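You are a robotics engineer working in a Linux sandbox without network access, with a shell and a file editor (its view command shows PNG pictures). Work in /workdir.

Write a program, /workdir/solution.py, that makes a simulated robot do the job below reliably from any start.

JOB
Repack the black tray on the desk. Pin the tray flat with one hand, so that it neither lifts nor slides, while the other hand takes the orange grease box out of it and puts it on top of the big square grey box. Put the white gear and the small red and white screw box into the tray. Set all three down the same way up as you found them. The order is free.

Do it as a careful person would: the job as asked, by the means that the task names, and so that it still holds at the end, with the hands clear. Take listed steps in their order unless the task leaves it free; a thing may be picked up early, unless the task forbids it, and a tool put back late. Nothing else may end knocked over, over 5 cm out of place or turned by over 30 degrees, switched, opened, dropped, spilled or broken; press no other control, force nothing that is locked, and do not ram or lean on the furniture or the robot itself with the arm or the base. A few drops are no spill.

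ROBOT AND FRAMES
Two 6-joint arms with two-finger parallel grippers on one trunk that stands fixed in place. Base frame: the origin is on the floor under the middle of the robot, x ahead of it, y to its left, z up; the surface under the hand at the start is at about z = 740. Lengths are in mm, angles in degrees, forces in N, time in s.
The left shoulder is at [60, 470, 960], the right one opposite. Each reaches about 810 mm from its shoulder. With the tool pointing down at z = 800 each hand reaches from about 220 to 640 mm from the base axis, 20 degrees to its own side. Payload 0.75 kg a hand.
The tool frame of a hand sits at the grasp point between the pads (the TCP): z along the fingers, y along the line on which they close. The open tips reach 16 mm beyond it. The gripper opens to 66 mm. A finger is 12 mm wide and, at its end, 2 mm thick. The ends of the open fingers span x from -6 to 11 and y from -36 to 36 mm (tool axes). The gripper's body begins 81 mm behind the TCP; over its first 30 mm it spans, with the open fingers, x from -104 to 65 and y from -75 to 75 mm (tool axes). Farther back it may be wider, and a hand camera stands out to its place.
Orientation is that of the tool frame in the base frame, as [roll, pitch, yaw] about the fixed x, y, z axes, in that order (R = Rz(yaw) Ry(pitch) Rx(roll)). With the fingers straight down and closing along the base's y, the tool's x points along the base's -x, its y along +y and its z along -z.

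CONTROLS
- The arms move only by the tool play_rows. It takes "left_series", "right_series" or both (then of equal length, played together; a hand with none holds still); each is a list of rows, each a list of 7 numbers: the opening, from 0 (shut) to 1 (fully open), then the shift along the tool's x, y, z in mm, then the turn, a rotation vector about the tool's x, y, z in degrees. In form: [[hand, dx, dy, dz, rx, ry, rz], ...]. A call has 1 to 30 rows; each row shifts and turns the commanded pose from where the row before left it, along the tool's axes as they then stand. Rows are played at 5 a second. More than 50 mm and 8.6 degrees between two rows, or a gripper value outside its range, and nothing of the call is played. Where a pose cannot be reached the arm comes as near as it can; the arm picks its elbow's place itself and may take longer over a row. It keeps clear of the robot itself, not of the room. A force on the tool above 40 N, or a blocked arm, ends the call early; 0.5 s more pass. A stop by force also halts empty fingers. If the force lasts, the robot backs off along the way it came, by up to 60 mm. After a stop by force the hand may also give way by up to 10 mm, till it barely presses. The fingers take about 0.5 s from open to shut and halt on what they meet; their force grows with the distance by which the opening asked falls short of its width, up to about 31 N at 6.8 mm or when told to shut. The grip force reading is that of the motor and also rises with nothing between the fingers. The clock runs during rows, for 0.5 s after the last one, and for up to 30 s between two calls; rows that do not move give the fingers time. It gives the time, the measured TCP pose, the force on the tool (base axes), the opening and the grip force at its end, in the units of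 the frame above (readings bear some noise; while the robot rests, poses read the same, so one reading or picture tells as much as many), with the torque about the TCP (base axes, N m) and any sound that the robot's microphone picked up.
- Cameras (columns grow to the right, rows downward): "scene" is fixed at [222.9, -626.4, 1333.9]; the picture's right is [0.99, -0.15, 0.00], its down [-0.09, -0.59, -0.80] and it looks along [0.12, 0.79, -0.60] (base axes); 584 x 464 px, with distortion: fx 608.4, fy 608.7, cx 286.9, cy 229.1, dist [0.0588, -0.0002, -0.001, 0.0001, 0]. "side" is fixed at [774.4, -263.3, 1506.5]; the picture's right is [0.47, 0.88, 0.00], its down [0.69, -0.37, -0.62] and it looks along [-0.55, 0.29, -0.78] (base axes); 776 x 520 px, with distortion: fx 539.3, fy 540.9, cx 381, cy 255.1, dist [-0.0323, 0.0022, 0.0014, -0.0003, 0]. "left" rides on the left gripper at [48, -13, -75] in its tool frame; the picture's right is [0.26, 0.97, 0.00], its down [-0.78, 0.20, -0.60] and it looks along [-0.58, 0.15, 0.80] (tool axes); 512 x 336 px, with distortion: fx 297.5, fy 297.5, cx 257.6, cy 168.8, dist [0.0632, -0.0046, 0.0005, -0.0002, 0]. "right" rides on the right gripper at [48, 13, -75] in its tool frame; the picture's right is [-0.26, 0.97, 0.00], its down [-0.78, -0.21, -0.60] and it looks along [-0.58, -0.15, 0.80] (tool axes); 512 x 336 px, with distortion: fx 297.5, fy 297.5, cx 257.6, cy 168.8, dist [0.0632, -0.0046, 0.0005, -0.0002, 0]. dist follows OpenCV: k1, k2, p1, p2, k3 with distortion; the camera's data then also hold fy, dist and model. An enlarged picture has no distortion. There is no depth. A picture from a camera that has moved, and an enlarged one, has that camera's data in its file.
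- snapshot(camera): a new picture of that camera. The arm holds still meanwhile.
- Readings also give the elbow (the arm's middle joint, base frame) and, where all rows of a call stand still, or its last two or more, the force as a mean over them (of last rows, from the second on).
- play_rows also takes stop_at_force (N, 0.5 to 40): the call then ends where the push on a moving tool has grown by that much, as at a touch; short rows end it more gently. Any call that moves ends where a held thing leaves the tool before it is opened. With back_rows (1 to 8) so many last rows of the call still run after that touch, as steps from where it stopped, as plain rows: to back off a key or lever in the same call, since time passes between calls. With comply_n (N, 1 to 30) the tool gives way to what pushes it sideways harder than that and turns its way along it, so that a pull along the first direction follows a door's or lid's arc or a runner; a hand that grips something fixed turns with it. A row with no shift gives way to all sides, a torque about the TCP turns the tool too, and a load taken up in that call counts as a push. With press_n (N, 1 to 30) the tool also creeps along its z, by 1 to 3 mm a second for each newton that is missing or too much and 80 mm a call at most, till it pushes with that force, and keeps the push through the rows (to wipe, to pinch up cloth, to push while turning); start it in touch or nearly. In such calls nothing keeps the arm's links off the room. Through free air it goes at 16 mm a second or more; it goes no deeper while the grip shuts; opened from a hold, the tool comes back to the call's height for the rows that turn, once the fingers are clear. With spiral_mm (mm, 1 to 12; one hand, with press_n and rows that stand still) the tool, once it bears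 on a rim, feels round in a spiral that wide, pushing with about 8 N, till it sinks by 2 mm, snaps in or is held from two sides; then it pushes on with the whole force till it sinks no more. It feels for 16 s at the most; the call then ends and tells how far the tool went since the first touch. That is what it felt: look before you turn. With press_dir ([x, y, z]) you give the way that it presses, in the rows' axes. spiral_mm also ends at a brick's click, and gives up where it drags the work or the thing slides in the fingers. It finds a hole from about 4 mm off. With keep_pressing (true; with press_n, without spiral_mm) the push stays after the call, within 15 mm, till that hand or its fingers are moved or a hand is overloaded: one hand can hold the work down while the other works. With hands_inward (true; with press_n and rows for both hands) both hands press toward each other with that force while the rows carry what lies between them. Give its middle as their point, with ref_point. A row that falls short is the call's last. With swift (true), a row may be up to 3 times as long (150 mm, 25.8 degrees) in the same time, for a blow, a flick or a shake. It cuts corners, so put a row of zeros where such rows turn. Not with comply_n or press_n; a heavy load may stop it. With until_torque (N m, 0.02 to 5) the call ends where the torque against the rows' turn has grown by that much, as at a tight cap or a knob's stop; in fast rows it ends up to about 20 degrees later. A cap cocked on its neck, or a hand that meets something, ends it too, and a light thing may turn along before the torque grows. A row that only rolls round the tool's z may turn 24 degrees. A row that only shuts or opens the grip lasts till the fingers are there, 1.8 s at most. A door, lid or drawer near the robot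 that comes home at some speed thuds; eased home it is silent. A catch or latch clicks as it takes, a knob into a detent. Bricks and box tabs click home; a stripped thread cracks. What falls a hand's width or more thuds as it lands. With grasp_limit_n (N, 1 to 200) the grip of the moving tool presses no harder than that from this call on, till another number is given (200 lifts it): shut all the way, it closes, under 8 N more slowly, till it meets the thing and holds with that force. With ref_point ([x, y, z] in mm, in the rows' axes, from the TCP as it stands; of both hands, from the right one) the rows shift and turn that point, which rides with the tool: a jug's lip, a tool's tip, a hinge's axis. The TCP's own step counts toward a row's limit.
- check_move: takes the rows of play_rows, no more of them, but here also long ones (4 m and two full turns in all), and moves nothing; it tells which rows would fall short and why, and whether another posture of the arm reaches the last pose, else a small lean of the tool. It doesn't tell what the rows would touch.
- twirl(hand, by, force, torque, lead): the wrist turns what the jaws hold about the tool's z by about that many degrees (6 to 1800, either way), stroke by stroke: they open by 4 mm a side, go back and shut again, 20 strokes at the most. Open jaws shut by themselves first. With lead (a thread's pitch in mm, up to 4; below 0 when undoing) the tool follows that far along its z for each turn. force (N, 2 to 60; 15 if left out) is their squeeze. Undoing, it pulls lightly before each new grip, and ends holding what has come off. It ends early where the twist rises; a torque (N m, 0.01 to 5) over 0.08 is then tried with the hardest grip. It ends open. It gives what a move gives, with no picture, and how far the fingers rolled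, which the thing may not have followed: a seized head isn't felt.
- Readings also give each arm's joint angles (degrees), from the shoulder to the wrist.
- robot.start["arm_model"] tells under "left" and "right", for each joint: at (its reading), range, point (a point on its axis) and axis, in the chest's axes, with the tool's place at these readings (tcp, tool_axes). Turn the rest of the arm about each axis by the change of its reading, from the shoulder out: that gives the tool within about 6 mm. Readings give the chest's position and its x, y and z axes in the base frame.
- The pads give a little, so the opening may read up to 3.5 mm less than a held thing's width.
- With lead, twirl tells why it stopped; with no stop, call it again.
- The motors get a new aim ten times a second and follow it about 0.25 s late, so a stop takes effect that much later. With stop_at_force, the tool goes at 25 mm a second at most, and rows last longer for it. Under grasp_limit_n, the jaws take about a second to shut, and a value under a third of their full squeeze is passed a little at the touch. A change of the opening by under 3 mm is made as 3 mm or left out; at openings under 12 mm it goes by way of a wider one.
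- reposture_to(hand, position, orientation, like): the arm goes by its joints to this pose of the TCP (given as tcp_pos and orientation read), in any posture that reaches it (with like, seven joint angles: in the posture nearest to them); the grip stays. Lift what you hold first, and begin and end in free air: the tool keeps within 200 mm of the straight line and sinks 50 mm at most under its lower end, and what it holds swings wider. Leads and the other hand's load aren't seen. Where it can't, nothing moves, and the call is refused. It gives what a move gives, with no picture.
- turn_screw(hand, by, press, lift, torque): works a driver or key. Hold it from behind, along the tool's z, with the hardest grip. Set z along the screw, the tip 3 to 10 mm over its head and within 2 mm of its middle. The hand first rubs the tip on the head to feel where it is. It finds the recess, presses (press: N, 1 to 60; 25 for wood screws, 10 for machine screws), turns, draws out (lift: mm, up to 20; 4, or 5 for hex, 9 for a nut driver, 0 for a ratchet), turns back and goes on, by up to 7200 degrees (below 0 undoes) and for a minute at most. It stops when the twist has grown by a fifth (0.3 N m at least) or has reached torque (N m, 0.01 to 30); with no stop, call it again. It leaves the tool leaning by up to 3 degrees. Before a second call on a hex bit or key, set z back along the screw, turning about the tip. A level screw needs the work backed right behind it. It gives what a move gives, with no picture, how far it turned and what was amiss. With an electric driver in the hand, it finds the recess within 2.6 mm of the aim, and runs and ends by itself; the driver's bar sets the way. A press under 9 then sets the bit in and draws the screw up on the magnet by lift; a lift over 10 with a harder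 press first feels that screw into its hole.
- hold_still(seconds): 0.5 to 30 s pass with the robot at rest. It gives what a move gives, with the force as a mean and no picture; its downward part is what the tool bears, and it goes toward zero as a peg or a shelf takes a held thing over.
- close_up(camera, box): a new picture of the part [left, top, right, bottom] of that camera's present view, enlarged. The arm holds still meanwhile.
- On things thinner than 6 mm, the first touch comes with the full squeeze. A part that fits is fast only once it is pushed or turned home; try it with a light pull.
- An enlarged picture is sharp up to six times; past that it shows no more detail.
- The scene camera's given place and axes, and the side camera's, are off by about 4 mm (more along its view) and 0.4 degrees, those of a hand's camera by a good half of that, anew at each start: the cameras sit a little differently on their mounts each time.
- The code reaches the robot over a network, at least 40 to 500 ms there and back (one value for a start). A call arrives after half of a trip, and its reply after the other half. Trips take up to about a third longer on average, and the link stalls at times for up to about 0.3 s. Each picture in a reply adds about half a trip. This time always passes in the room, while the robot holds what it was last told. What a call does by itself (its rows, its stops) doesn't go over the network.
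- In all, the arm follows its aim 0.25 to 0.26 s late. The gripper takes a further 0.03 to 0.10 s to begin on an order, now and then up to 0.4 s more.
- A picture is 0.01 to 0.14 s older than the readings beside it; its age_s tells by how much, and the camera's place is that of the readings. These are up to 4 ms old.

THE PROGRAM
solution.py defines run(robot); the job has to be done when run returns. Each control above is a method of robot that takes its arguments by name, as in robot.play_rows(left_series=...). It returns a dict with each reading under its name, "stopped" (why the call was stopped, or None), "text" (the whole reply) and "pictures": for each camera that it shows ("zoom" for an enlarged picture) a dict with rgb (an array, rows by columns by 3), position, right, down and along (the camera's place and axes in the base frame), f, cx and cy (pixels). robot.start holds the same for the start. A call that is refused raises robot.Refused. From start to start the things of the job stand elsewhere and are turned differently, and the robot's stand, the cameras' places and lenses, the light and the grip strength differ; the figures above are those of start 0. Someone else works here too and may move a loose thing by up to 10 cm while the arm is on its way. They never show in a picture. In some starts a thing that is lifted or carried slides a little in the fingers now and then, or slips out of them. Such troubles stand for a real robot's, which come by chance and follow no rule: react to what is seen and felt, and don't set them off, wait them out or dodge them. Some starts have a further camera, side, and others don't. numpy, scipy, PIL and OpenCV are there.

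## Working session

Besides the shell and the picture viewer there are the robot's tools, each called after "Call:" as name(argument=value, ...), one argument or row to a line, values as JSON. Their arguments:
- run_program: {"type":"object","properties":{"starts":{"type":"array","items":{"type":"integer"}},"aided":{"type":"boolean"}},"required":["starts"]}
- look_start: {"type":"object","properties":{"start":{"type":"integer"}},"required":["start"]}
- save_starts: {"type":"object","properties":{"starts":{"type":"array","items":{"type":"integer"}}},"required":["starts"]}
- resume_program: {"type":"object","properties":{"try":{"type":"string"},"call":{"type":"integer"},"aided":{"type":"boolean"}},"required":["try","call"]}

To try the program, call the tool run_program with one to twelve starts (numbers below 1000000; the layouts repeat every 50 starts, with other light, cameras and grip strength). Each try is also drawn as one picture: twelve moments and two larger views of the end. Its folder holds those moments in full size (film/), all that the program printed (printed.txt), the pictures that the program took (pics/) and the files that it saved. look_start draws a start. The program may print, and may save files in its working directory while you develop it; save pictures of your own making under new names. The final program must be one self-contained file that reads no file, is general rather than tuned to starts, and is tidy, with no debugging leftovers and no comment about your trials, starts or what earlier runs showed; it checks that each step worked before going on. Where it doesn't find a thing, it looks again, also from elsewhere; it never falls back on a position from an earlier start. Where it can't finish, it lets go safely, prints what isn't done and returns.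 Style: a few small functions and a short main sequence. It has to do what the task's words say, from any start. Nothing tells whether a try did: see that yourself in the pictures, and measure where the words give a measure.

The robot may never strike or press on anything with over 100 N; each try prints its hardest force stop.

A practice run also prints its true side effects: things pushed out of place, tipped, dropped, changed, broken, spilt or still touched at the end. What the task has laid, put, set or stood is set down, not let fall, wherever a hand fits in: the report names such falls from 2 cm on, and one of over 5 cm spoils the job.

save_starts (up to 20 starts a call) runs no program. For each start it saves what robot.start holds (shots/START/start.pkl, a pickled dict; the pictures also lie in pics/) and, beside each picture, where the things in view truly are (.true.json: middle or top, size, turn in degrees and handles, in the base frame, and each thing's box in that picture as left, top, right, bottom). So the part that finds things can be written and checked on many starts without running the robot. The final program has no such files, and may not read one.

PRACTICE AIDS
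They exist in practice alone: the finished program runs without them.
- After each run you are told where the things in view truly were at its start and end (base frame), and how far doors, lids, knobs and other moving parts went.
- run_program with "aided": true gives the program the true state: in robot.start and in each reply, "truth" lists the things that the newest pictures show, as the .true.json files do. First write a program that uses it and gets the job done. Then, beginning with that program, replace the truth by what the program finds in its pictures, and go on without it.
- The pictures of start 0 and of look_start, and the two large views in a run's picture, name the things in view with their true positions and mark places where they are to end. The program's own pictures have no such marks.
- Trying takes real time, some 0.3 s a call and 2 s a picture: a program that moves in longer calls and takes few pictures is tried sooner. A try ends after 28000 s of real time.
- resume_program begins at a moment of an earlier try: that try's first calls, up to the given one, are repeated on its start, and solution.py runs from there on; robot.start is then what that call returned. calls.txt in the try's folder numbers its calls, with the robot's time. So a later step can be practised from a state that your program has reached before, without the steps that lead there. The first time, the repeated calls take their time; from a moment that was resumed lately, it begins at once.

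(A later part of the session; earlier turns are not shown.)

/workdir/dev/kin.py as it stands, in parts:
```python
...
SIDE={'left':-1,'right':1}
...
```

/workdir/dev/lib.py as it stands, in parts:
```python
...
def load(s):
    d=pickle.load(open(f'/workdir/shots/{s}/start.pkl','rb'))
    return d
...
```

```bash
cd /workdir; ls; ls dev runs; cat dev/kin.py; cat dev/exp3.py
```

```text
dev
pics
runs
shots
solution.py
start0
dev:
cols.py
exp1.py
exp2.py
exp3.py
feas.py
grease.pkl
grip.py
hotend.pkl
kin.py
lib.py
odd.png
printed.pkl
room.py
screw.pkl
sheet0.png
sheet1.png
sheet2.png
sheet3.png
t_coarse.py
t_fit.py
t_tray.py
tool.pkl
tops.py
v.png
v12.png
v2.png
vis.py
vis_ncc.py

runs:
004_start0
005_start0
006_start12
006_start2
006_start3
007_start1
007_start12
007_start17
import numpy as np
from scipy.spatial.transform import Rotation as Rot
SIDE={'left':-1,'right':1}
UPPER,FORE,TOOL,KINK=305.85,300.,200.,11.23
LO=np.array([-20,-60,36,-140,12,-165]);HI=np.array([120,66,150,140,120,165])
def rot(axes,*a):
    a=np.stack(np.broadcast_arrays(*a),-1)
    return Rot.from_euler(axes,a.reshape(-1,len(axes)),degrees=True).as_matrix().reshape(a.shape[:-1]+(3,3))
def attitude(az,tilt,lean=0,spin=0):
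    return rot('ZXY',az,lean,180-np.asarray(tilt))@rot('Z',spin)
def shoulder(h): return np.array([60.,-470*SIDE[h],960])
def fk(h,q):
    s=SIDE[h]; q=np.asarray(q,float)
    elbow=shoulder(h)+UPPER*rot('ZY',s*q[...,0],q[...,1]+KINK)[...,2]
    F=rot('ZY',s*q[...,0],q[...,1]+q[...,2])
    R=F@rot('ZYZ',s*q[...,3],q[...,4],s*q[...,5])
    return elbow+FORE*F[...,2]+TOOL*R[...,2],R,elbow
def ik(h,p,R):
    s=SIDE[h]; w=p-TOOL*R[...,2]-shoulder(h); d=np.linalg.norm(w,axis=-1)
    ac=lambda c:np.degrees(np.arccos(np.clip(c,-1,1))); at=lambda y,x:np.degrees(np.arctan2(y,x))
    az=at(w[...,1],w[...,0])
    q2=ac(w[...,2]/d)-ac((UPPER**2+d*d-FORE**2)/(2*UPPER*d))-KINK
    q3=ac((d*d-UPPER**2-FORE**2)/(2*UPPER*FORE))+KINK
    W=np.swapaxes(rot('ZY',az,q2+q3),-1,-2)@R
    return np.stack([s*az,q2,q3,s*at(W[...,1,2],W[...,0,2]),ac(W[...,2,2]),s*at(W[...,2,1],-W[...,2,0])],-1)
def ok(q): return ((q>LO)&(q<HI)).all(-1)
def hand_balls(h,w):
    B=[]
    for s in(4,13,24,38,55,72):
        r=1.5+.18*s
        B+=[(a*(5.5+.25*s-r),b*(w/2+r),16-s,r) for a in(-1,1) for b in(-1,1)]
    B+=[(-2,y,-89,23) for y in(-56,-28,0,28,56)]
    B+=[(50,13*SIDE[h],-82,13),(30,13*SIDE[h],-86,9),(-88,-10,-117,27),(-88,10,-117,27),(-52,0,-120,22),(-12,0,-122,32),(0,0,-160,34),(0,0,-205,42)]
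    return np.array(B,float)
def balls(h,q,w,load=None):
    p,R,e=fk(h,q); B=hand_balls(h,w)
    if load is not None: B=np.vstack([B,load])
    c=p[...,None,:]+B[:,:3]@np.swapaxes(R,-1,-2)
    wr=p-TOOL*R[...,2]
    t=np.linspace(0,1,7)[:-1,None]
    arm=np.concatenate([e[...,None,:]*(1-t)+wr[...,None,:]*t, shoulder(h)*(1-t)+e[...,None,:]*t],-2)
    return np.concatenate([c,arm],-2),np.r_[B[:,3],[45,40,36,34,34,40],[50]*6]
def sdf(c,blk):
    x,y,yaw,a,b,z0,z1,r,wall=blk
    l=np.abs((c[...,:2]-[x,y])@rot('Z',yaw)[:2,:2])-[a/2-r,b/2-r]
    d=np.linalg.norm(np.maximum(l,0),axis=-1)+np.minimum(l.max(-1),0)-r
    if wall: d=np.abs(d+wall/2)-wall/2
    v=np.maximum(z0-c[...,2],c[...,2]-z1)
    return np.hypot(np.maximum(d,0),np.maximum(v,0))+np.minimum(np.maximum(d,v),0)
def clear(B,blks,sel=slice(None)):
    c,r=B; c=c[...,sel,:]; r=r[sel]
    return np.min([(sdf(c,b)-r).min(-1) for b in blks],0)
def apart(A,B):
    a=(A[0].reshape(-1,len(A[1]),3)-[400,0,850]).astype(np.float32); b=(B[0].reshape(-1,len(B[1]),3)-[400,0,850]).astype(np.float32)
    bb=b.reshape(-1,3); out=[]
    for x in a:
        d=np.sqrt(np.maximum((x*x).sum(1)[:,None]+(bb*bb).sum(1)-2*x@bb.T,0))-A[1][:,None].astype(np.float32)
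        out.append((d.min(0).reshape(len(b),-1)-B[1]).min(1))
    return np.array(out)
def room(o):
    def bx(x0,x1,y0,y1,z0,z1,r=0): return ((x0+x1)/2+o[0],(y0+y1)/2+o[1],0,x1-x0,y1-y0,z0,z1,r,0)
    return [bx(472,850,243,575,700,1300),bx(436,480,276,294,985,1105),bx(455,870,226,595,700,782),bx(450,480,380,575,700,840),
      bx(637,833,-22,174,700,905,98),bx(680,790,21,131,700,1130,55),bx(340,500,-390,-230,700,960,80),bx(330,600,-920,-250,700,900,80),bx(275,380,-330,-205,700,790,40),
      (-35,0,0,430,1230,783,833,0,0)]
import numpy as np
from scipy.spatial.transform import Rotation as Rot
SIDE={'left':-1,'right':1}
UPPER,FORE,TOOL,KINK=305.85,300.,200.,11.23
LO=np.array([-20,-60,36,-140,12,-165]);HI=np.array([120,66,150,140,120,165])
def rot(axes,*a):
    a=np.stack(np.broadcast_arrays(*a),-1)
    return Rot.from_euler(axes,a.reshape(-1,len(axes)),degrees=True).as_matrix().reshape(a.shape[:-1]+(3,3))
def attitude(az,tilt,lean=0,spin=0):
    return rot('ZXY',az,lean,180-np.asarray(tilt))@rot('Z',spin)
def shoulder(h): return np.array([60.,-470*SIDE[h],960])
def fk(h,q):
    s=SIDE[h]; q=np.asarray(q,float)
    elbow=shoulder(h)+UPPER*rot('ZY',s*q[...,0],q[...,1]+KINK)[...,2]
    F=rot('ZY',s*q[...,0],q[...,1]+q[...,2])
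    R=F@rot('ZYZ',s*q[...,3],q[...,4],s*q[...,5])
    return elbow+FORE*F[...,2]+TOOL*R[...,2],R,elbow
def ik(h,p,R):
    s=SIDE[h]; w=p-TOOL*R[...,2]-shoulder(h); d=np.linalg.norm(w,axis=-1)
    ac=lambda c:np.degrees(np.arccos(np.clip(c,-1,1))); at=lambda y,x:np.degrees(np.arctan2(y,x))
    az=at(w[...,1],w[...,0])
    q2=ac(w[...,2]/d)-ac((UPPER**2+d*d-FORE**2)/(2*UPPER*d))-KINK
    q3=ac((d*d-UPPER**2-FORE**2)/(2*UPPER*FORE))+KINK
    W=np.swapaxes(rot('ZY',az,q2+q3),-1,-2)@R
    return np.stack([s*az,q2,q3,s*at(W[...,1,2],W[...,0,2]),ac(W[...,2,2]),s*at(W[...,2,1],-W[...,2,0])],-1)
def ok(q): return ((q>LO)&(q<HI)).all(-1)
def hand_balls(h,w):
    B=[]
    for s in(4,13,24,38,55,72):
        r=1.5+.18*s
        B+=[(a*(5.5+.25*s-r),b*(w/2+r),16-s,r) for a in(-1,1) for b in(-1,1)]
    B+=[(-2,y,-89,23) for y in(-56,-28,0,28,56)]
    B+=[(50,13*SIDE[h],-82,13),(30,13*SIDE[h],-86,9),(-88,-10,-117,27),(-88,10,-117,27),(-52,0,-120,22),(-12,0,-122,32),(0,0,-160,34),(0,0,-205,42)]
    return np.array(B,float)
def balls(h,q,w,load=None):
    p,R,e=fk(h,q); B=hand_balls(h,w)
    if load is not None: B=np.vstack([B,load])
    c=p[...,None,:]+B[:,:3]@np.swapaxes(R,-1,-2)
    wr=p-TOOL*R[...,2]
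    t=np.linspace(0,1,7)[:-1,None]
    arm=np.concatenate([e[...,None,:]*(1-t)+wr[...,None,:]*t, shoulder(h)*(1-t)+e[...,None,:]*t],-2)
    return np.concatenate([c,arm],-2),np.r_[B[:,3],[45,40,36,34,34,40],[50]*6]
def sdf(c,blk):
    x,y,yaw,a,b,z0,z1,r,wall=blk
    l=np.abs((c[...,:2]-[x,y])@rot('Z',yaw)[:2,:2])-[a/2-r,b/2-r]
    d=np.linalg.norm(np.maximum(l,0),axis=-1)+np.minimum(l.max(-1),0)-r
    if wall: d=np.abs(d+wall/2)-wall/2
    v=np.maximum(z0-c[...,2],c[...,2]-z1)
    return np.hypot(np.maximum(d,0),np.maximum(v,0))+np.minimum(np.maximum(d,v),0)
def clear(B,blks,sel=slice(None)):
    c,r=B; c=c[...,sel,:]; r=r[sel]
    return np.min([(sdf(c,b)-r).min(-1) for b in blks],0)
def apart(A,B):
    a=(A[0].reshape(-1,len(A[1]),3)-[400,0,850]).astype(np.float32); b=(B[0].reshape(-1,len(B[1]),3)-[400,0,850]).astype(np.float32)
    bb=b.reshape(-1,3); out=[]
    for x in a:
        d=np.sqrt(np.maximum((x*x).sum(1)[:,None]+(bb*bb).sum(1)-2*x@bb.T,0))-A[1][:,None].astype(np.float32)
        out.append((d.min(0).reshape(len(b),-1)-B[1]).min(1))
    return np.array(out)
def room(o):
    def bx(x0,x1,y0,y1,z0,z1,r=0): return ((x0+x1)/2+o[0],(y0+y1)/2+o[1],0,x1-x0,y1-y0,z0,z1,r,0)
    return [bx(472,850,243,575,700,1300),bx(436,480,276,294,985,1105),bx(455,870,226,595,700,782),bx(450,480,380,575,700,840),
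      bx(637,833,-22,174,700,905,98),bx(680,790,21,131,700,1130,55),bx(340,500,-390,-230,700,960,80),bx(330,600,-920,-250,700,900,80),bx(275,380,-330,-205,700,790,40),
      (-35,0,0,430,1230,783,833,0,0)]

import pickle
LOG=[]
def pose(r,h):
    return np.array(r[h+'_tcp_pos'],float), Rot.from_euler('xyz',r[h+'_orientation'],degrees=True).as_matrix()
def run(robot):
    Q={h:ik(h,*pose(robot.start,h)) for h in SIDE}
    rng=np.random.default_rng(0)
    def go(h,q1,g=1.0):
        q0=Q[h]
        P,Rs,_=fk(h,np.linspace(q0,q1,41))
        n=int(max(1,40*np.linalg.norm(np.diff(P,axis=0),axis=1).max()/25,40*np.degrees(Rot.from_matrix(np.swapaxes(Rs[:-1],1,2)@Rs[1:]).magnitude().max())/6))+1
        P,Rs,_=fk(h,np.linspace(q0,q1,n+1))
        rows=[[g,*(Rs[i].T@(P[i+1]-P[i])),*Rot.from_matrix(Rs[i].T@Rs[i+1]).as_rotvec(degrees=True)] for i in range(n)]+[[g,0,0,0,0,0,0]]
        for i in range(0,n+1,30):
            r=robot.play_rows(**{h+'_series':np.array(rows[i:i+30]).tolist()})
        Q[h]=q1; LOG.append((h,q0,q1,ik(h,*pose(r,h)),r))
    for h in SIDE:
        o='left' if h=='right' else 'right'; s=SIDE[h]
        go(o,ik(o,np.array([230,280*s,1030.]),attitude(-50*s,0)))
        for p,R in[([300,-150*s,900],attitude(30*s,0)),([400,30,880],attitude(10*s,25)),([330,30*s,880],attitude(20*s,10))]:
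            q=ik(h,np.array(p,float),R); go(h,q)
            for k in range(8):
                d=rng.choice([-1,1],6)*np.array([2,2.5,2.5,4,4,4]) if k%2==0 else -d
                go(h,Q[h]+d)
    pickle.dump(LOG,open('log.pkl','wb'))
```

```bash
cd /workdir; cat dev/vis.py; cat dev/lib.py; cat dev/t_fit.py
```

```text
import cv2
import numpy as np
from dataclasses import dataclass, replace
from scipy.spatial.transform import Rotation
from kin import rot
DESK=740.

@dataclass
class Block:
    """An upright prism with rounded corners, hollow if it has a wall."""
    size: tuple
    x: float=0.
    y: float=0.
    yaw: float=0.
    foot: float=DESK
    corner: float=0.
    wall: float=0.
    name: str=''
    @property
    def top(self): return self.foot+self.size[2]
    def at(self,z): return np.array([self.x,self.y,z])
    def distance(self,p):
        q=np.abs((p[...,:2]-[self.x,self.y])@rot('Z',self.yaw)[:2,:2])-np.array(self.size[:2])/2+self.corner
        d=np.linalg.norm(np.maximum(q,0),axis=-1)+np.minimum(q.max(-1),0)-self.corner
        if self.wall: d=np.abs(d+self.wall/2)-self.wall/2
        v=np.maximum(self.foot-p[...,2],p[...,2]-self.top)
        return np.hypot(np.maximum(d,0),np.maximum(v,0))+np.minimum(np.maximum(d,v),0)

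TRAY=Block((195,170,32),corner=10,wall=4,name='tray')
GREASE=Block((40,100,34),foot=744,name='grease box')
GREY=Block((115,115,40),name='grey box')
SCREWS=Block((70,50,25),foot=743,name='screw box')
GEAR=Block((52,52,12),foot=743,corner=26,name='gear')
LABELS={'grey box':[(58,-58,58,(212,200,180)),(58,26,58,(142,146,150)),(47,32,49,(190,190,190)),(49,-15,15,(100,95,88)),(44,-46,-28,(180,170,153))],
 'grease box':[(20,-50,50,(232,155,80)),(20,22,50,(243,130,52)),(17,-6,6,(125,90,55)),(15,-38,-25,(205,140,78))],
 'screw box':[(35,-25,25,(245,240,230)),(35,11,25,(210,100,95)),(20,-8,8,(125,122,118)),(25,-19,-12,(210,205,197))]}

def outline(t):
    """The outline of a thing in its own axes, as pairs of points."""
    if t.name=='gear':
        a=np.radians(np.arange(0,360,30)[:,None]+[-10,-3.5,3.5,10]).ravel()
        v=np.tile([20.5,26,26,20.5],12)[:,None]*np.c_[np.cos(a),np.sin(a)]
        return v,np.roll(v,-1,0)
    pieces=[]
    for k in range(4):
        a,b=t.size[k%2]/2,t.size[1-k%2]/2-t.corner
        s=np.linspace(-b,b,int(b/5)+1)
        v=np.c_[np.full_like(s,a),s]@rot('Z',90*k)[:2,:2].T
        pieces.append((v[:-1],v[1:]))
    return tuple(np.vstack(p) for p in zip(*pieces))

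def tone(rgb): return np.log(np.asarray(rgb,np.float32)+25)

class View:
    def __init__(self,pic):
        self.pic=pic; self.image=cv2.GaussianBlur(pic['rgb'].astype(np.float32),(0,0),0.7)*np.float32(np.clip(225/np.percentile(pic['rgb'][...,0],98),1,1.4))
        self.eye=np.array(pic['position'],float); self.axes=np.array([pic['right'],pic['down'],pic['along']]).T
        self.pivot=self.eye; self.doubt=(0.4,4.); self.balls=None
    def pixels(self,p):
        c=(p-self.eye)@self.axes; u=c[...,:2]/np.maximum(c[...,2:],1)
        r=np.minimum((u*u).sum(-1,keepdims=True),3); k=self.pic['dist']
        return u*(1+k[0]*r+k[1]*r*r)*[self.pic['f'],self.pic['fy']]+[self.pic['cx'],self.pic['cy']]
    def sample(self,u):
        flat=u.reshape(len(u),-1,2).astype(np.float32)
        return cv2.remap(self.image,flat,None,cv2.INTER_LINEAR,borderMode=cv2.BORDER_REPLICATE).reshape(u.shape[:-1]+(3,))
    def sees(self,p,blocks=()):
        u=self.pixels(p); ok=((u>3)&(u<np.array(self.image.shape[1::-1])-4)).all(-1)
        d=self.eye-p; n=np.linalg.norm(d,axis=-1,keepdims=True); d=d/n
        for b in blocks:
            ok&=b.distance(p[...,None,:]+np.arange(3,90,3.)[:,None]*d[...,None,:]).min(-1)>-0.2
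        if self.balls is not None:
            c,r=self.balls; c=c-self.eye; s=-d@c.T
            ok&=~(((c*c).sum(1)-s*s<r*r)&(s>r)&(s<n)).any(-1)
        return ok



LABELS={'grey box':[(58,-58,58,(212,200,180)),(58,26,58,(142,146,150)),(47,32,49,(190,190,190)),(49,-15,15,(100,95,88)),(44,-46,-28,(180,170,153))],
 'grease box':[(20,-50,50,(232,155,80)),(20,22,50,(243,130,52)),(17,-6,6,(125,90,55)),(15,-38,-25,(205,140,78))],
 'screw box':[(35,-25,25,(245,240,230)),(35,11,25,(210,100,95)),(20,-8,8,(125,122,118)),(25,-19,-12,(210,205,197))],
 'gear':[(26,-26,26,(225,218,205))],'tray':[(98,-85,85,(48,45,45))]}
MIX={'grey box':(0,.5,.5),'grease box':(1,0,-.5),'screw box':(0,1,0),'gear':(0,.5,.5),'tray':(1,0,0)}
def paint(t,p):
    x,y=p[...,0],p[...,1]
    d=replace(t,x=0,y=0,yaw=0,foot=-500,size=(*t.size[:2],1000),wall=0).distance(p)+2.5*(t.name=='gear')
    rgb=np.zeros(p.shape)
    for w,y0,y1,c in LABELS[t.name]:
        rgb[(np.abs(x)<=w)&(y>=y0)&(y<=y1)]=c
    rgb[d>0]=(125,90,65) if t.wall else (80,70,60)
    return rgb,d
def spread(a,k): return cv2.filter2D(a.astype(np.float32),-1,k.astype(np.float32),borderType=cv2.BORDER_CONSTANT)

BLUR=.8;FLOOR=.25
def slopes(rgb,mix):
    """Directions in which a mix of the colours grows, as unit vectors where the slope is clear."""
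    g=np.dstack(np.gradient(cv2.GaussianBlur(np.sqrt(np.abs(rgb@mix)),(0,0),BLUR)))
    return g/np.hypot(np.linalg.norm(g,axis=-1,keepdims=True),FLOOR)
def candidates(view,t,reach,count=3,step=3):
    r=int(np.hypot(*t.size[:2])/2/step)+3; n=int(reach/step)+r
    square=lambda k:np.dstack(np.meshgrid(*[np.arange(-k,k+1.)*step]*2,0))[...,:3]
    ground=square(n)+t.at(0); g=0
    for z in((t.foot,t.top) if t.wall else (t.top,)):
        p=ground+[0,0,z]; rgb=view.sample(view.pixels(p)); seen=view.sees(p)[...,None]
        g=g+slopes(rgb,MIX[t.name])*seen
    pat,d=paint(t,square(r)); k=np.linalg.norm(square(r),axis=-1)<min(t.size[:2])/2.2
    off=np.log((np.abs(spread(rgb*seen,k)/(spread(seen,k)[...,None]+1e-3))+25)/(pat[k].mean(0)+25))
    colour=1 if t.wall else np.exp(-off.var(-1)/.25**2-(off.mean(-1)/.8)**2)
    yaws=np.arange(0,{'gear':1,'tray':180}.get(t.name,360),3 if t.wall else 7.5)
    S=[]
    for yaw in yaws:
        k=np.dstack(np.gradient(cv2.GaussianBlur(np.sqrt(paint(t,square(r)@rot('Z',yaw))[0]@MIX[t.name]),(0,0),BLUR)))
        k/=np.linalg.norm(k,axis=-1).sum()
        S.append((spread(g[...,0],k[...,0])+spread(g[...,1],k[...,1]))*colour)
    S=np.array(S)[:,r:-r,r:-r]; ground=ground[r:-r,r:-r]
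    candidates.S=S.copy();candidates.ground=ground
    out=[]
    for _ in range(count):
        k,i,j=np.unravel_index(S.argmax(),S.shape)
        out.append((replace(t,x=ground[i,j,0],y=ground[i,j,1],yaw=yaws[k]),S[k,i,j]))
        S[:,np.linalg.norm(ground-ground[i,j],axis=-1)<25]=-1
    return out

def edges(t):
    """Pieces of the upper and the lower outline of a thing, in its own axes."""
    a,b=outline(t); e=np.stack([a,b],1)
    return np.concatenate([np.dstack([e,np.full(e.shape[:2],z)]) for z in(t.top,t.foot)])
def shifted(t,d): return replace(t,x=t.x+d[0],y=t.y+d[1],yaw=t.yaw+d[2])
def fit(view,things,doubts,blocks=(),spans=(9,6,4,2.5,2)):
    """Fit outlines to the picture: gives the view's turn and shift, the things, and the share of each outline that was seen."""
    E=[edges(t) for t in things]; owner=np.repeat(np.arange(len(E)),[len(e) for e in E])
    sigma=np.r_[np.repeat(view.doubt,3),np.ravel([(d,d,d/2) for d in doubts])]
    def state(x):
        turn=Rotation.from_rotvec(x[:3],degrees=True).as_matrix()
        return view.moved(turn,x[3:6]),[shifted(t,d) for t,d in zip(things,x[6:].reshape(-1,3))]
    def points(ts): return np.vstack([e@rot('Z',t.yaw).T+t.at(0) for e,t in zip(E,ts)])
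    def middles(x):
        v,ts=state(x); return v.pixels(points(ts).mean(1))
    x=np.zeros(len(sigma))
    for span in spans:
        v,ts=state(x); p=points(ts); u=v.pixels(p)
        seen=v.sees(p.mean(1),[*ts,*blocks])
        along=u[:,1]-u[:,0]; n=along[:,::-1]*[1,-1]/np.linalg.norm(along,axis=1,keepdims=True)
        scale=view.pic['f']/np.linalg.norm(p.mean((0,1))-v.eye)
        offs=np.linspace(-1.5,1.5,41)*max(span*scale,2)
        strip=u[:,0,None,None]+np.linspace(.1,.9,7)[:,None,None]*along[:,None,None]+offs[:,None]*n[:,None,None]
        slope=np.sqrt(v.sample(strip+.8*n[:,None,None])).mean(1)-np.sqrt(v.sample(strip-.8*n[:,None,None])).mean(1)
        strength=np.linalg.norm(slope,axis=-1)
        peak=(strength>=np.roll(strength,1,1))&(strength>=np.roll(strength,-1,1))
        best=(peak*np.sqrt(strength)*np.exp(-(offs/offs[-1]*1.2)**2)).argmax(1)
        weight=seen*np.clip(strength[np.arange(len(u)),best]/1.2,0,1)**2
        goal=u.mean(1)+offs[best,None]*n
        for _ in range(4):
            m=middles(x); miss=((goal-m)*n).sum(1)
            J=np.stack([((middles(x+.05*d)-m)*n).sum(1)/.05 for d in np.eye(len(x))],1)
            noise=max(span*scale/3,.7)
            w=weight/(1+(miss/noise)**2)/noise**2/2
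            x+=np.linalg.solve(J.T*w@J+np.diag(sigma**-2.),J.T*w@miss-x/sigma**2)
    hit=weight*(np.abs(miss)<max(scale*1.0,1))
    share=[hit[owner==k].sum()/max(seen[owner==k].sum(),8) for k in range(len(E))]
    fit.dbg=(u,seen,hit,goal)
    return x,*state(x),share
def moved(self,turn,shift):
    v=copy.copy(self); f=lambda p:(p-self.pivot)@turn.T+self.pivot+shift
    v.eye=f(self.eye); v.axes=turn@self.axes; v.pivot=self.pivot+shift
    if self.riding: v.balls=(f(self.balls[0]),self.balls[1])
    return v
import copy
View.moved=moved; View.riding=False
import pickle, json, glob, os, numpy as np
def load(s):
    d=pickle.load(open(f'/workdir/shots/{s}/start.pkl','rb'))
    return d
def truth(s):
    T={}
    for f in sorted(glob.glob(f'/workdir/shots/{s}/pics/*.true.json')):
        for t in json.load(open(f))['things']:
            n=t['name']
            if 'top' in t: n+='_top'
            T.setdefault(n,t)
    return T
import cv2
def proj(c,P):
    P=np.asarray(P,float)-c['position']
    z=P@c['along']; x=P@c['right']/z; y=P@c['down']/z
    d=c.get('dist')
    if d is not None:
        r=x*x+y*y; k=1+d[0]*r+d[1]*r*r
        x,y=x*k+2*d[2]*x*y+d[3]*(r+2*x*x), y*k+d[2]*(r+2*y*y)+2*d[3]*x*y
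    return np.stack([c['cx']+c['f']*x,c['cy']+c.get('fy',c['f'])*y],-1)
def off(s):
    return np.array(truth(s)['printer door']['centre'])-[475,410,1046]
def line(im,c,a,b,col,k=1):
    P=np.linspace(a,b,12)
    if ((P-c['position'])@c['along']).min()<20: return
    u=(proj(c,P)+0.5)*k-0.5
    if np.abs(u).max()>5000: return
    cv2.polylines(im,[(u*16).astype(np.int32)],False,col,1,cv2.LINE_AA,4)
def box(im,c,lo,hi,col,k=1,R=np.eye(3),t=0):
    import itertools
    V=[np.array(v) for v in itertools.product(*zip(lo,hi))]
    for i in range(8):
        for j in range(i):
            if bin(i^j).count('1')==1: line(im,c,R@V[i]+t,R@V[j]+t,col,k)
def ray(c,u):
    K=np.array([[c['f'],0,c['cx']],[0,c.get('fy',c['f']),c['cy']],[0,0,1]])
    x,y=cv2.undistortPoints(np.array([[u]],float),K,np.array(c.get('dist',np.zeros(5)),float))[0,0]
    d=c['along']+x*c['right']+y*c['down']; return d/np.linalg.norm(d)
def tri(obs,room=True):
    A=np.zeros((3,3));b=np.zeros(3);L=[]
    for s,cn,u in obs:
        c=load(s)['pictures'][cn]; d=ray(c,u); p=c['position']-(off(s) if room else 0)
        M=np.eye(3)-np.outer(d,d); A+=M;b+=M@p;L.append((M,p))
    X=np.linalg.solve(A,b); return X.round(),[round(float(np.linalg.norm(M@(X-p)))) for M,p in L]
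from t_coarse import *
np.set_printoptions(suppress=True,linewidth=200)
def true_things(T):
    return {t.name:replace(t,x=T[n]['centre'][0],y=T[n]['centre'][1],yaw=T[n]['yaw']) for n,t in NAMES.items()}
def handview(h,r,pic):
    v=View(pic); v.pivot=np.array(r[h+'_tcp_pos']); v.doubt=(3.,6.); v.riding=True
    R=Rotation.from_euler('xyz',r[h+'_orientation'],degrees=True).as_matrix(); B=kin.hand_balls(h,r[h+'_gripper_width'])[:24]
    v.balls=(v.pivot+B[:,:3]@R.T,B[:,3]*1.1+.5); return v,R
def draw(v):
    im=v.pic['rgb'][:,:,::-1].copy(); u,seen,hit,goal=fit.dbg
    for a,s_,h_ in zip(u,seen,hit):
        if s_: cv2.line(im,*[tuple((p*16).astype(int)) for p in a],(0,255,0) if h_>.4 else (0,0,255),1,cv2.LINE_AA,4)
    return im
if __name__=='__main__':
  for s in(2,12):
    st,L=pickle.load(open(f'../runs/006_start{s}/log.pkl','rb')); W=true_things(truth(s)); ims=[]
    for h,r,sn in L:
        v,R=handview(h,r,sn['pictures'][h]); ts=list(W.values())
        x,v2,ts2,share=fit(v,ts,[.3]*5,spans=(25,18,12,9,6,4,2.5,2))
        print(h[0],np.delete(r[h+'_joint angles'],2).round(),'rot',x[:3].round(1),'tool',(x[:3]@R).round(1),'shift',x[3:6].round(1),np.round(share,1))
        ims.append(draw(v))
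    ims+=[ims[0]*0]*(20-len(ims))
    cv2.imwrite(f'v{s}.png',np.vstack([np.hstack(ims[i*4:i*4+4]) for i in range(4)]))
```

```bash
cd /workdir/dev; export OMP_NUM_THREADS=1 OPENBLAS_NUM_THREADS=1; cat > fr.py <<'E'
import pickle,numpy as np
from kin import *
np.set_printoptions(suppress=True,linewidth=200,precision=2)
for s in (1,12,17):
    L=pickle.load(open(f'../runs/007_start{s}/log.pkl','rb'))
    for h in SIDE:
        M=[l for l in L if l[0]==h]
        M=[m for m in M]
        for k in range(3):
            # find groups
            pass
        G=[m for m in M if np.allclose(np.abs(m[2]-m[1]),[2,2.5,2.5,4,4,4])]
        for k in range(3):
            g=G[8*k:8*k+8]
            S=np.sign([m[2]-m[1] for m in g]); E=np.array([m[3]-m[2] for m in g])
            w=-(E*S).mean(0); b=E.mean(0); res=(E-b+w*S).std(0)
            print(s,h[0],k,'half',w,'bias',b,'res',res)
E
python fr.py; cat feas.py
```

```text
1 l 0 half [0.18 1.1  0.45 0.18 0.25 0.17] bias [ 0.01  0.16  0.16 -0.28  0.    0.18] res [0.09 0.1  0.17 0.09 0.2  0.16]
1 l 1 half [0.13 1.22 0.51 0.19 0.16 0.14] bias [ 0.01  0.59 -0.1  -0.24  0.21  0.06] res [0.05 0.15 0.27 0.12 0.25 0.08]
1 l 2 half [0.1  1.24 0.54 0.24 0.11 0.19] bias [ 0.04  0.67 -0.33 -0.44  0.27  0.1 ] res [0.04 0.05 0.3  0.14 0.29 0.13]
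1 r 0 half [0.09 1.07 0.41 0.23 0.3  0.16] bias [-0.02  0.08  0.13 -0.25 -0.02  0.05] res [0.13 0.13 0.13 0.12 0.11 0.22]
1 r 1 half [0.13 1.26 0.58 0.18 0.24 0.11] bias [ 0.04  0.7   0.08 -0.33  0.05  0.16] res [0.04 0.08 0.16 0.17 0.17 0.17]
1 r 2 half [0.18 1.24 0.36 0.22 0.37 0.1 ] bias [ 0.01  0.73  0.02 -0.43  0.12  0.14] res [0.09 0.26 0.34 0.11 0.21 0.08]
12 l 0 half [0.18 1.05 0.48 0.14 0.4  0.17] bias [ 0.08  0.17  0.12 -0.1   0.03  0.09] res [0.16 0.19 0.27 0.09 0.16 0.26]
12 l 1 half [0.12 1.22 0.38 0.11 0.26 0.2 ] bias [ 0.05  0.6  -0.03 -0.07  0.22 -0.01] res [0.15 0.18 0.35 0.12 0.18 0.24]
12 l 2 half [0.16 1.11 0.65 0.23 0.13 0.24] bias [-0.01  0.82 -0.17 -0.21  0.15  0.02] res [0.11 0.13 0.3  0.11 0.31 0.15]
12 r 0 half [0.17 0.95 0.36 0.16 0.28 0.23] bias [ 0.1   0.04  0.1  -0.17 -0.16  0.15] res [0.09 0.14 0.11 0.17 0.17 0.16]
12 r 1 half [0.21 1.22 0.48 0.16 0.19 0.15] bias [-0.01  0.48  0.04 -0.22  0.04  0.23] res [0.12 0.06 0.19 0.13 0.27 0.2 ]
12 r 2 half [0.21 1.06 0.4  0.2  0.16 0.13] bias [ 0.    0.57 -0.04 -0.4   0.12  0.14] res [0.14 0.18 0.42 0.09 0.29 0.12]
17 l 0 half [0.17 0.96 0.4  0.11 0.19 0.23] bias [-0.    0.33 -0.01 -0.25  0.11  0.15] res [0.07 0.1  0.12 0.11 0.15 0.21]
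17 l 1 half [0.14 1.16 0.49 0.2  0.14 0.16] bias [ 0.03  0.74 -0.11 -0.2   0.19  0.07] res [0.05 0.06 0.13 0.12 0.13 0.23]
17 l 2 half [0.18 1.23 0.42 0.14 0.2  0.23] bias [-0.01  1.04 -0.43 -0.38  0.42  0.09] res [0.03 0.05 0.14 0.05 0.11 0.12]
17 r 0 half [0.14 1.13 0.49 0.09 0.29 0.27] bias [ 0.03  0.14  0.15  0.01 -0.22  0.03] res [0.07 0.07 0.09 0.07 0.14 0.14]
17 r 1 half [0.16 1.29 0.36 0.19 0.17 0.17] bias [-0.01  0.71 -0.1  -0.08  0.14  0.04] res [0.04 0.08 0.24 0.1  0.25 0.07]
17 r 2 half [0.14 1.23 0.3  0.11 0.17 0.14] bias [ 0.1   0.59  0.21 -0.29 -0.07  0.16] res [0.04 0.16 0.25 0.1  0.21 0.14]
from lib import *; from kin import *
import sys,time
d=load(0)
for h in SIDE:
    q=np.delete(d[h+'_joint angles'],2); p,R,e=fk(h,q); print(p.round(1),d[h+'_tcp_pos'],e.round(),ik(h,p,R).round(1),q, np.degrees(Rot.from_matrix(R.T@Rot.from_euler('xyz',d[h+'_orientation'],degrees=True).as_matrix()).magnitude()))
def grid(*a): return [g.ravel() for g in np.meshgrid(*a,indexing='ij')]
def blk(t,wall=0,r=0): return (*t['centre'][:2],t['yaw'],*t['size'][:2],*t['foot_top_z'],r,wall)
for s in range(50):
    t0=time.time()
    T=truth(s); RM=room(off(s)); g=T['grease box']; tr=T['tool tray']; hb=T['hotend box']
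    desk=(0,0,0,3000,3000,0,745,0,0)
    loose=[blk(hb),blk(T['screw box']),blk(T['printed gear'],0,25)]
    trb=blk(tr,4,10)
    res=[]
    for take,pin in(('left','right'),('right','left')):
        az,tilt,lean,al=grid([g['yaw']+90,g['yaw']-90],np.arange(-50,56,5),np.arange(-20,21,5),[-24,-12,0,12,24])
        R=attitude(az,tilt,lean)
        tip=np.array([*g['centre'][:2],766.])+al[:,None]*rot('Z',az)[...,0]
        p=tip-16*R[...,2]
        q=ik(take,p,R); B=balls(take,q,54)
        cl=np.minimum(clear(B,RM),clear(B,loose+[trb,desk],slice(12,None))+10)
        sc=np.minimum(cl,30)-np.abs(lean)*.8-np.abs(al)*.15-np.abs(tilt)*.08
        sc[~ok(q)|(cl<5)]=-99
        i=np.argsort(-sc)[:60]; i=i[sc[i]>-99]
        if not len(i): res.append(take+' none'); continue
        # pins
        side,u,da,pt,sp=grid(range(4),np.linspace(-1,1,7),[-45,-30,-15,0,15,30,45],[45,52],[0,90,-90,45,-45])
        inw=tr['yaw']+90*side; ha=np.where(side%2,85,97.5); hb_=np.where(side%2,97.5,85)
        F=rot('Z',inw); c=np.array([*tr['centre'][:2],772.])-ha[:,None]*F[...,0]+(u*(hb_-18))[:,None]*F[...,1]
        Rp=attitude(inw+da,pt,0,sp); pp=c-6*Rp[...,2]+[0,0,6]
        qp=ik(pin,pp,Rp); Bp=balls(pin,qp,0)
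        clp=np.minimum(clear(Bp,RM),clear(Bp,loose+[desk],slice(8,None))+5)
        j=np.flatnonzero(ok(qp)&(clp>10))
        if not len(j): res.append(take+' nopin'); continue
        A=apart((B[0][i],B[1]),(Bp[0][j],Bp[1]))
        S=sc[i][:,None]+np.minimum(A,40)+np.minimum(clp[j],20)*.5
        a,b=np.unravel_index(S.argmax(),S.shape); a_,b_=i[a],j[b]
        res.append('%s az%4d t%3d l%3d al%3d cl%3d | pin %s az%4d t%d sp%3d cl%3d | gap %3d'%(take[0],(az[a_]+180)%360-180,tilt[a_],lean[a_],al[a_],cl[a_],(c[b_]-tr['centre'])[:2].round(),(inw[b_]+da[b_]+180)%360-180,pt[b_],sp[b_],clp[b_],A[a,b]))
    print('%2d'%s,tr['centre'][:2],' || '.join(res))
```

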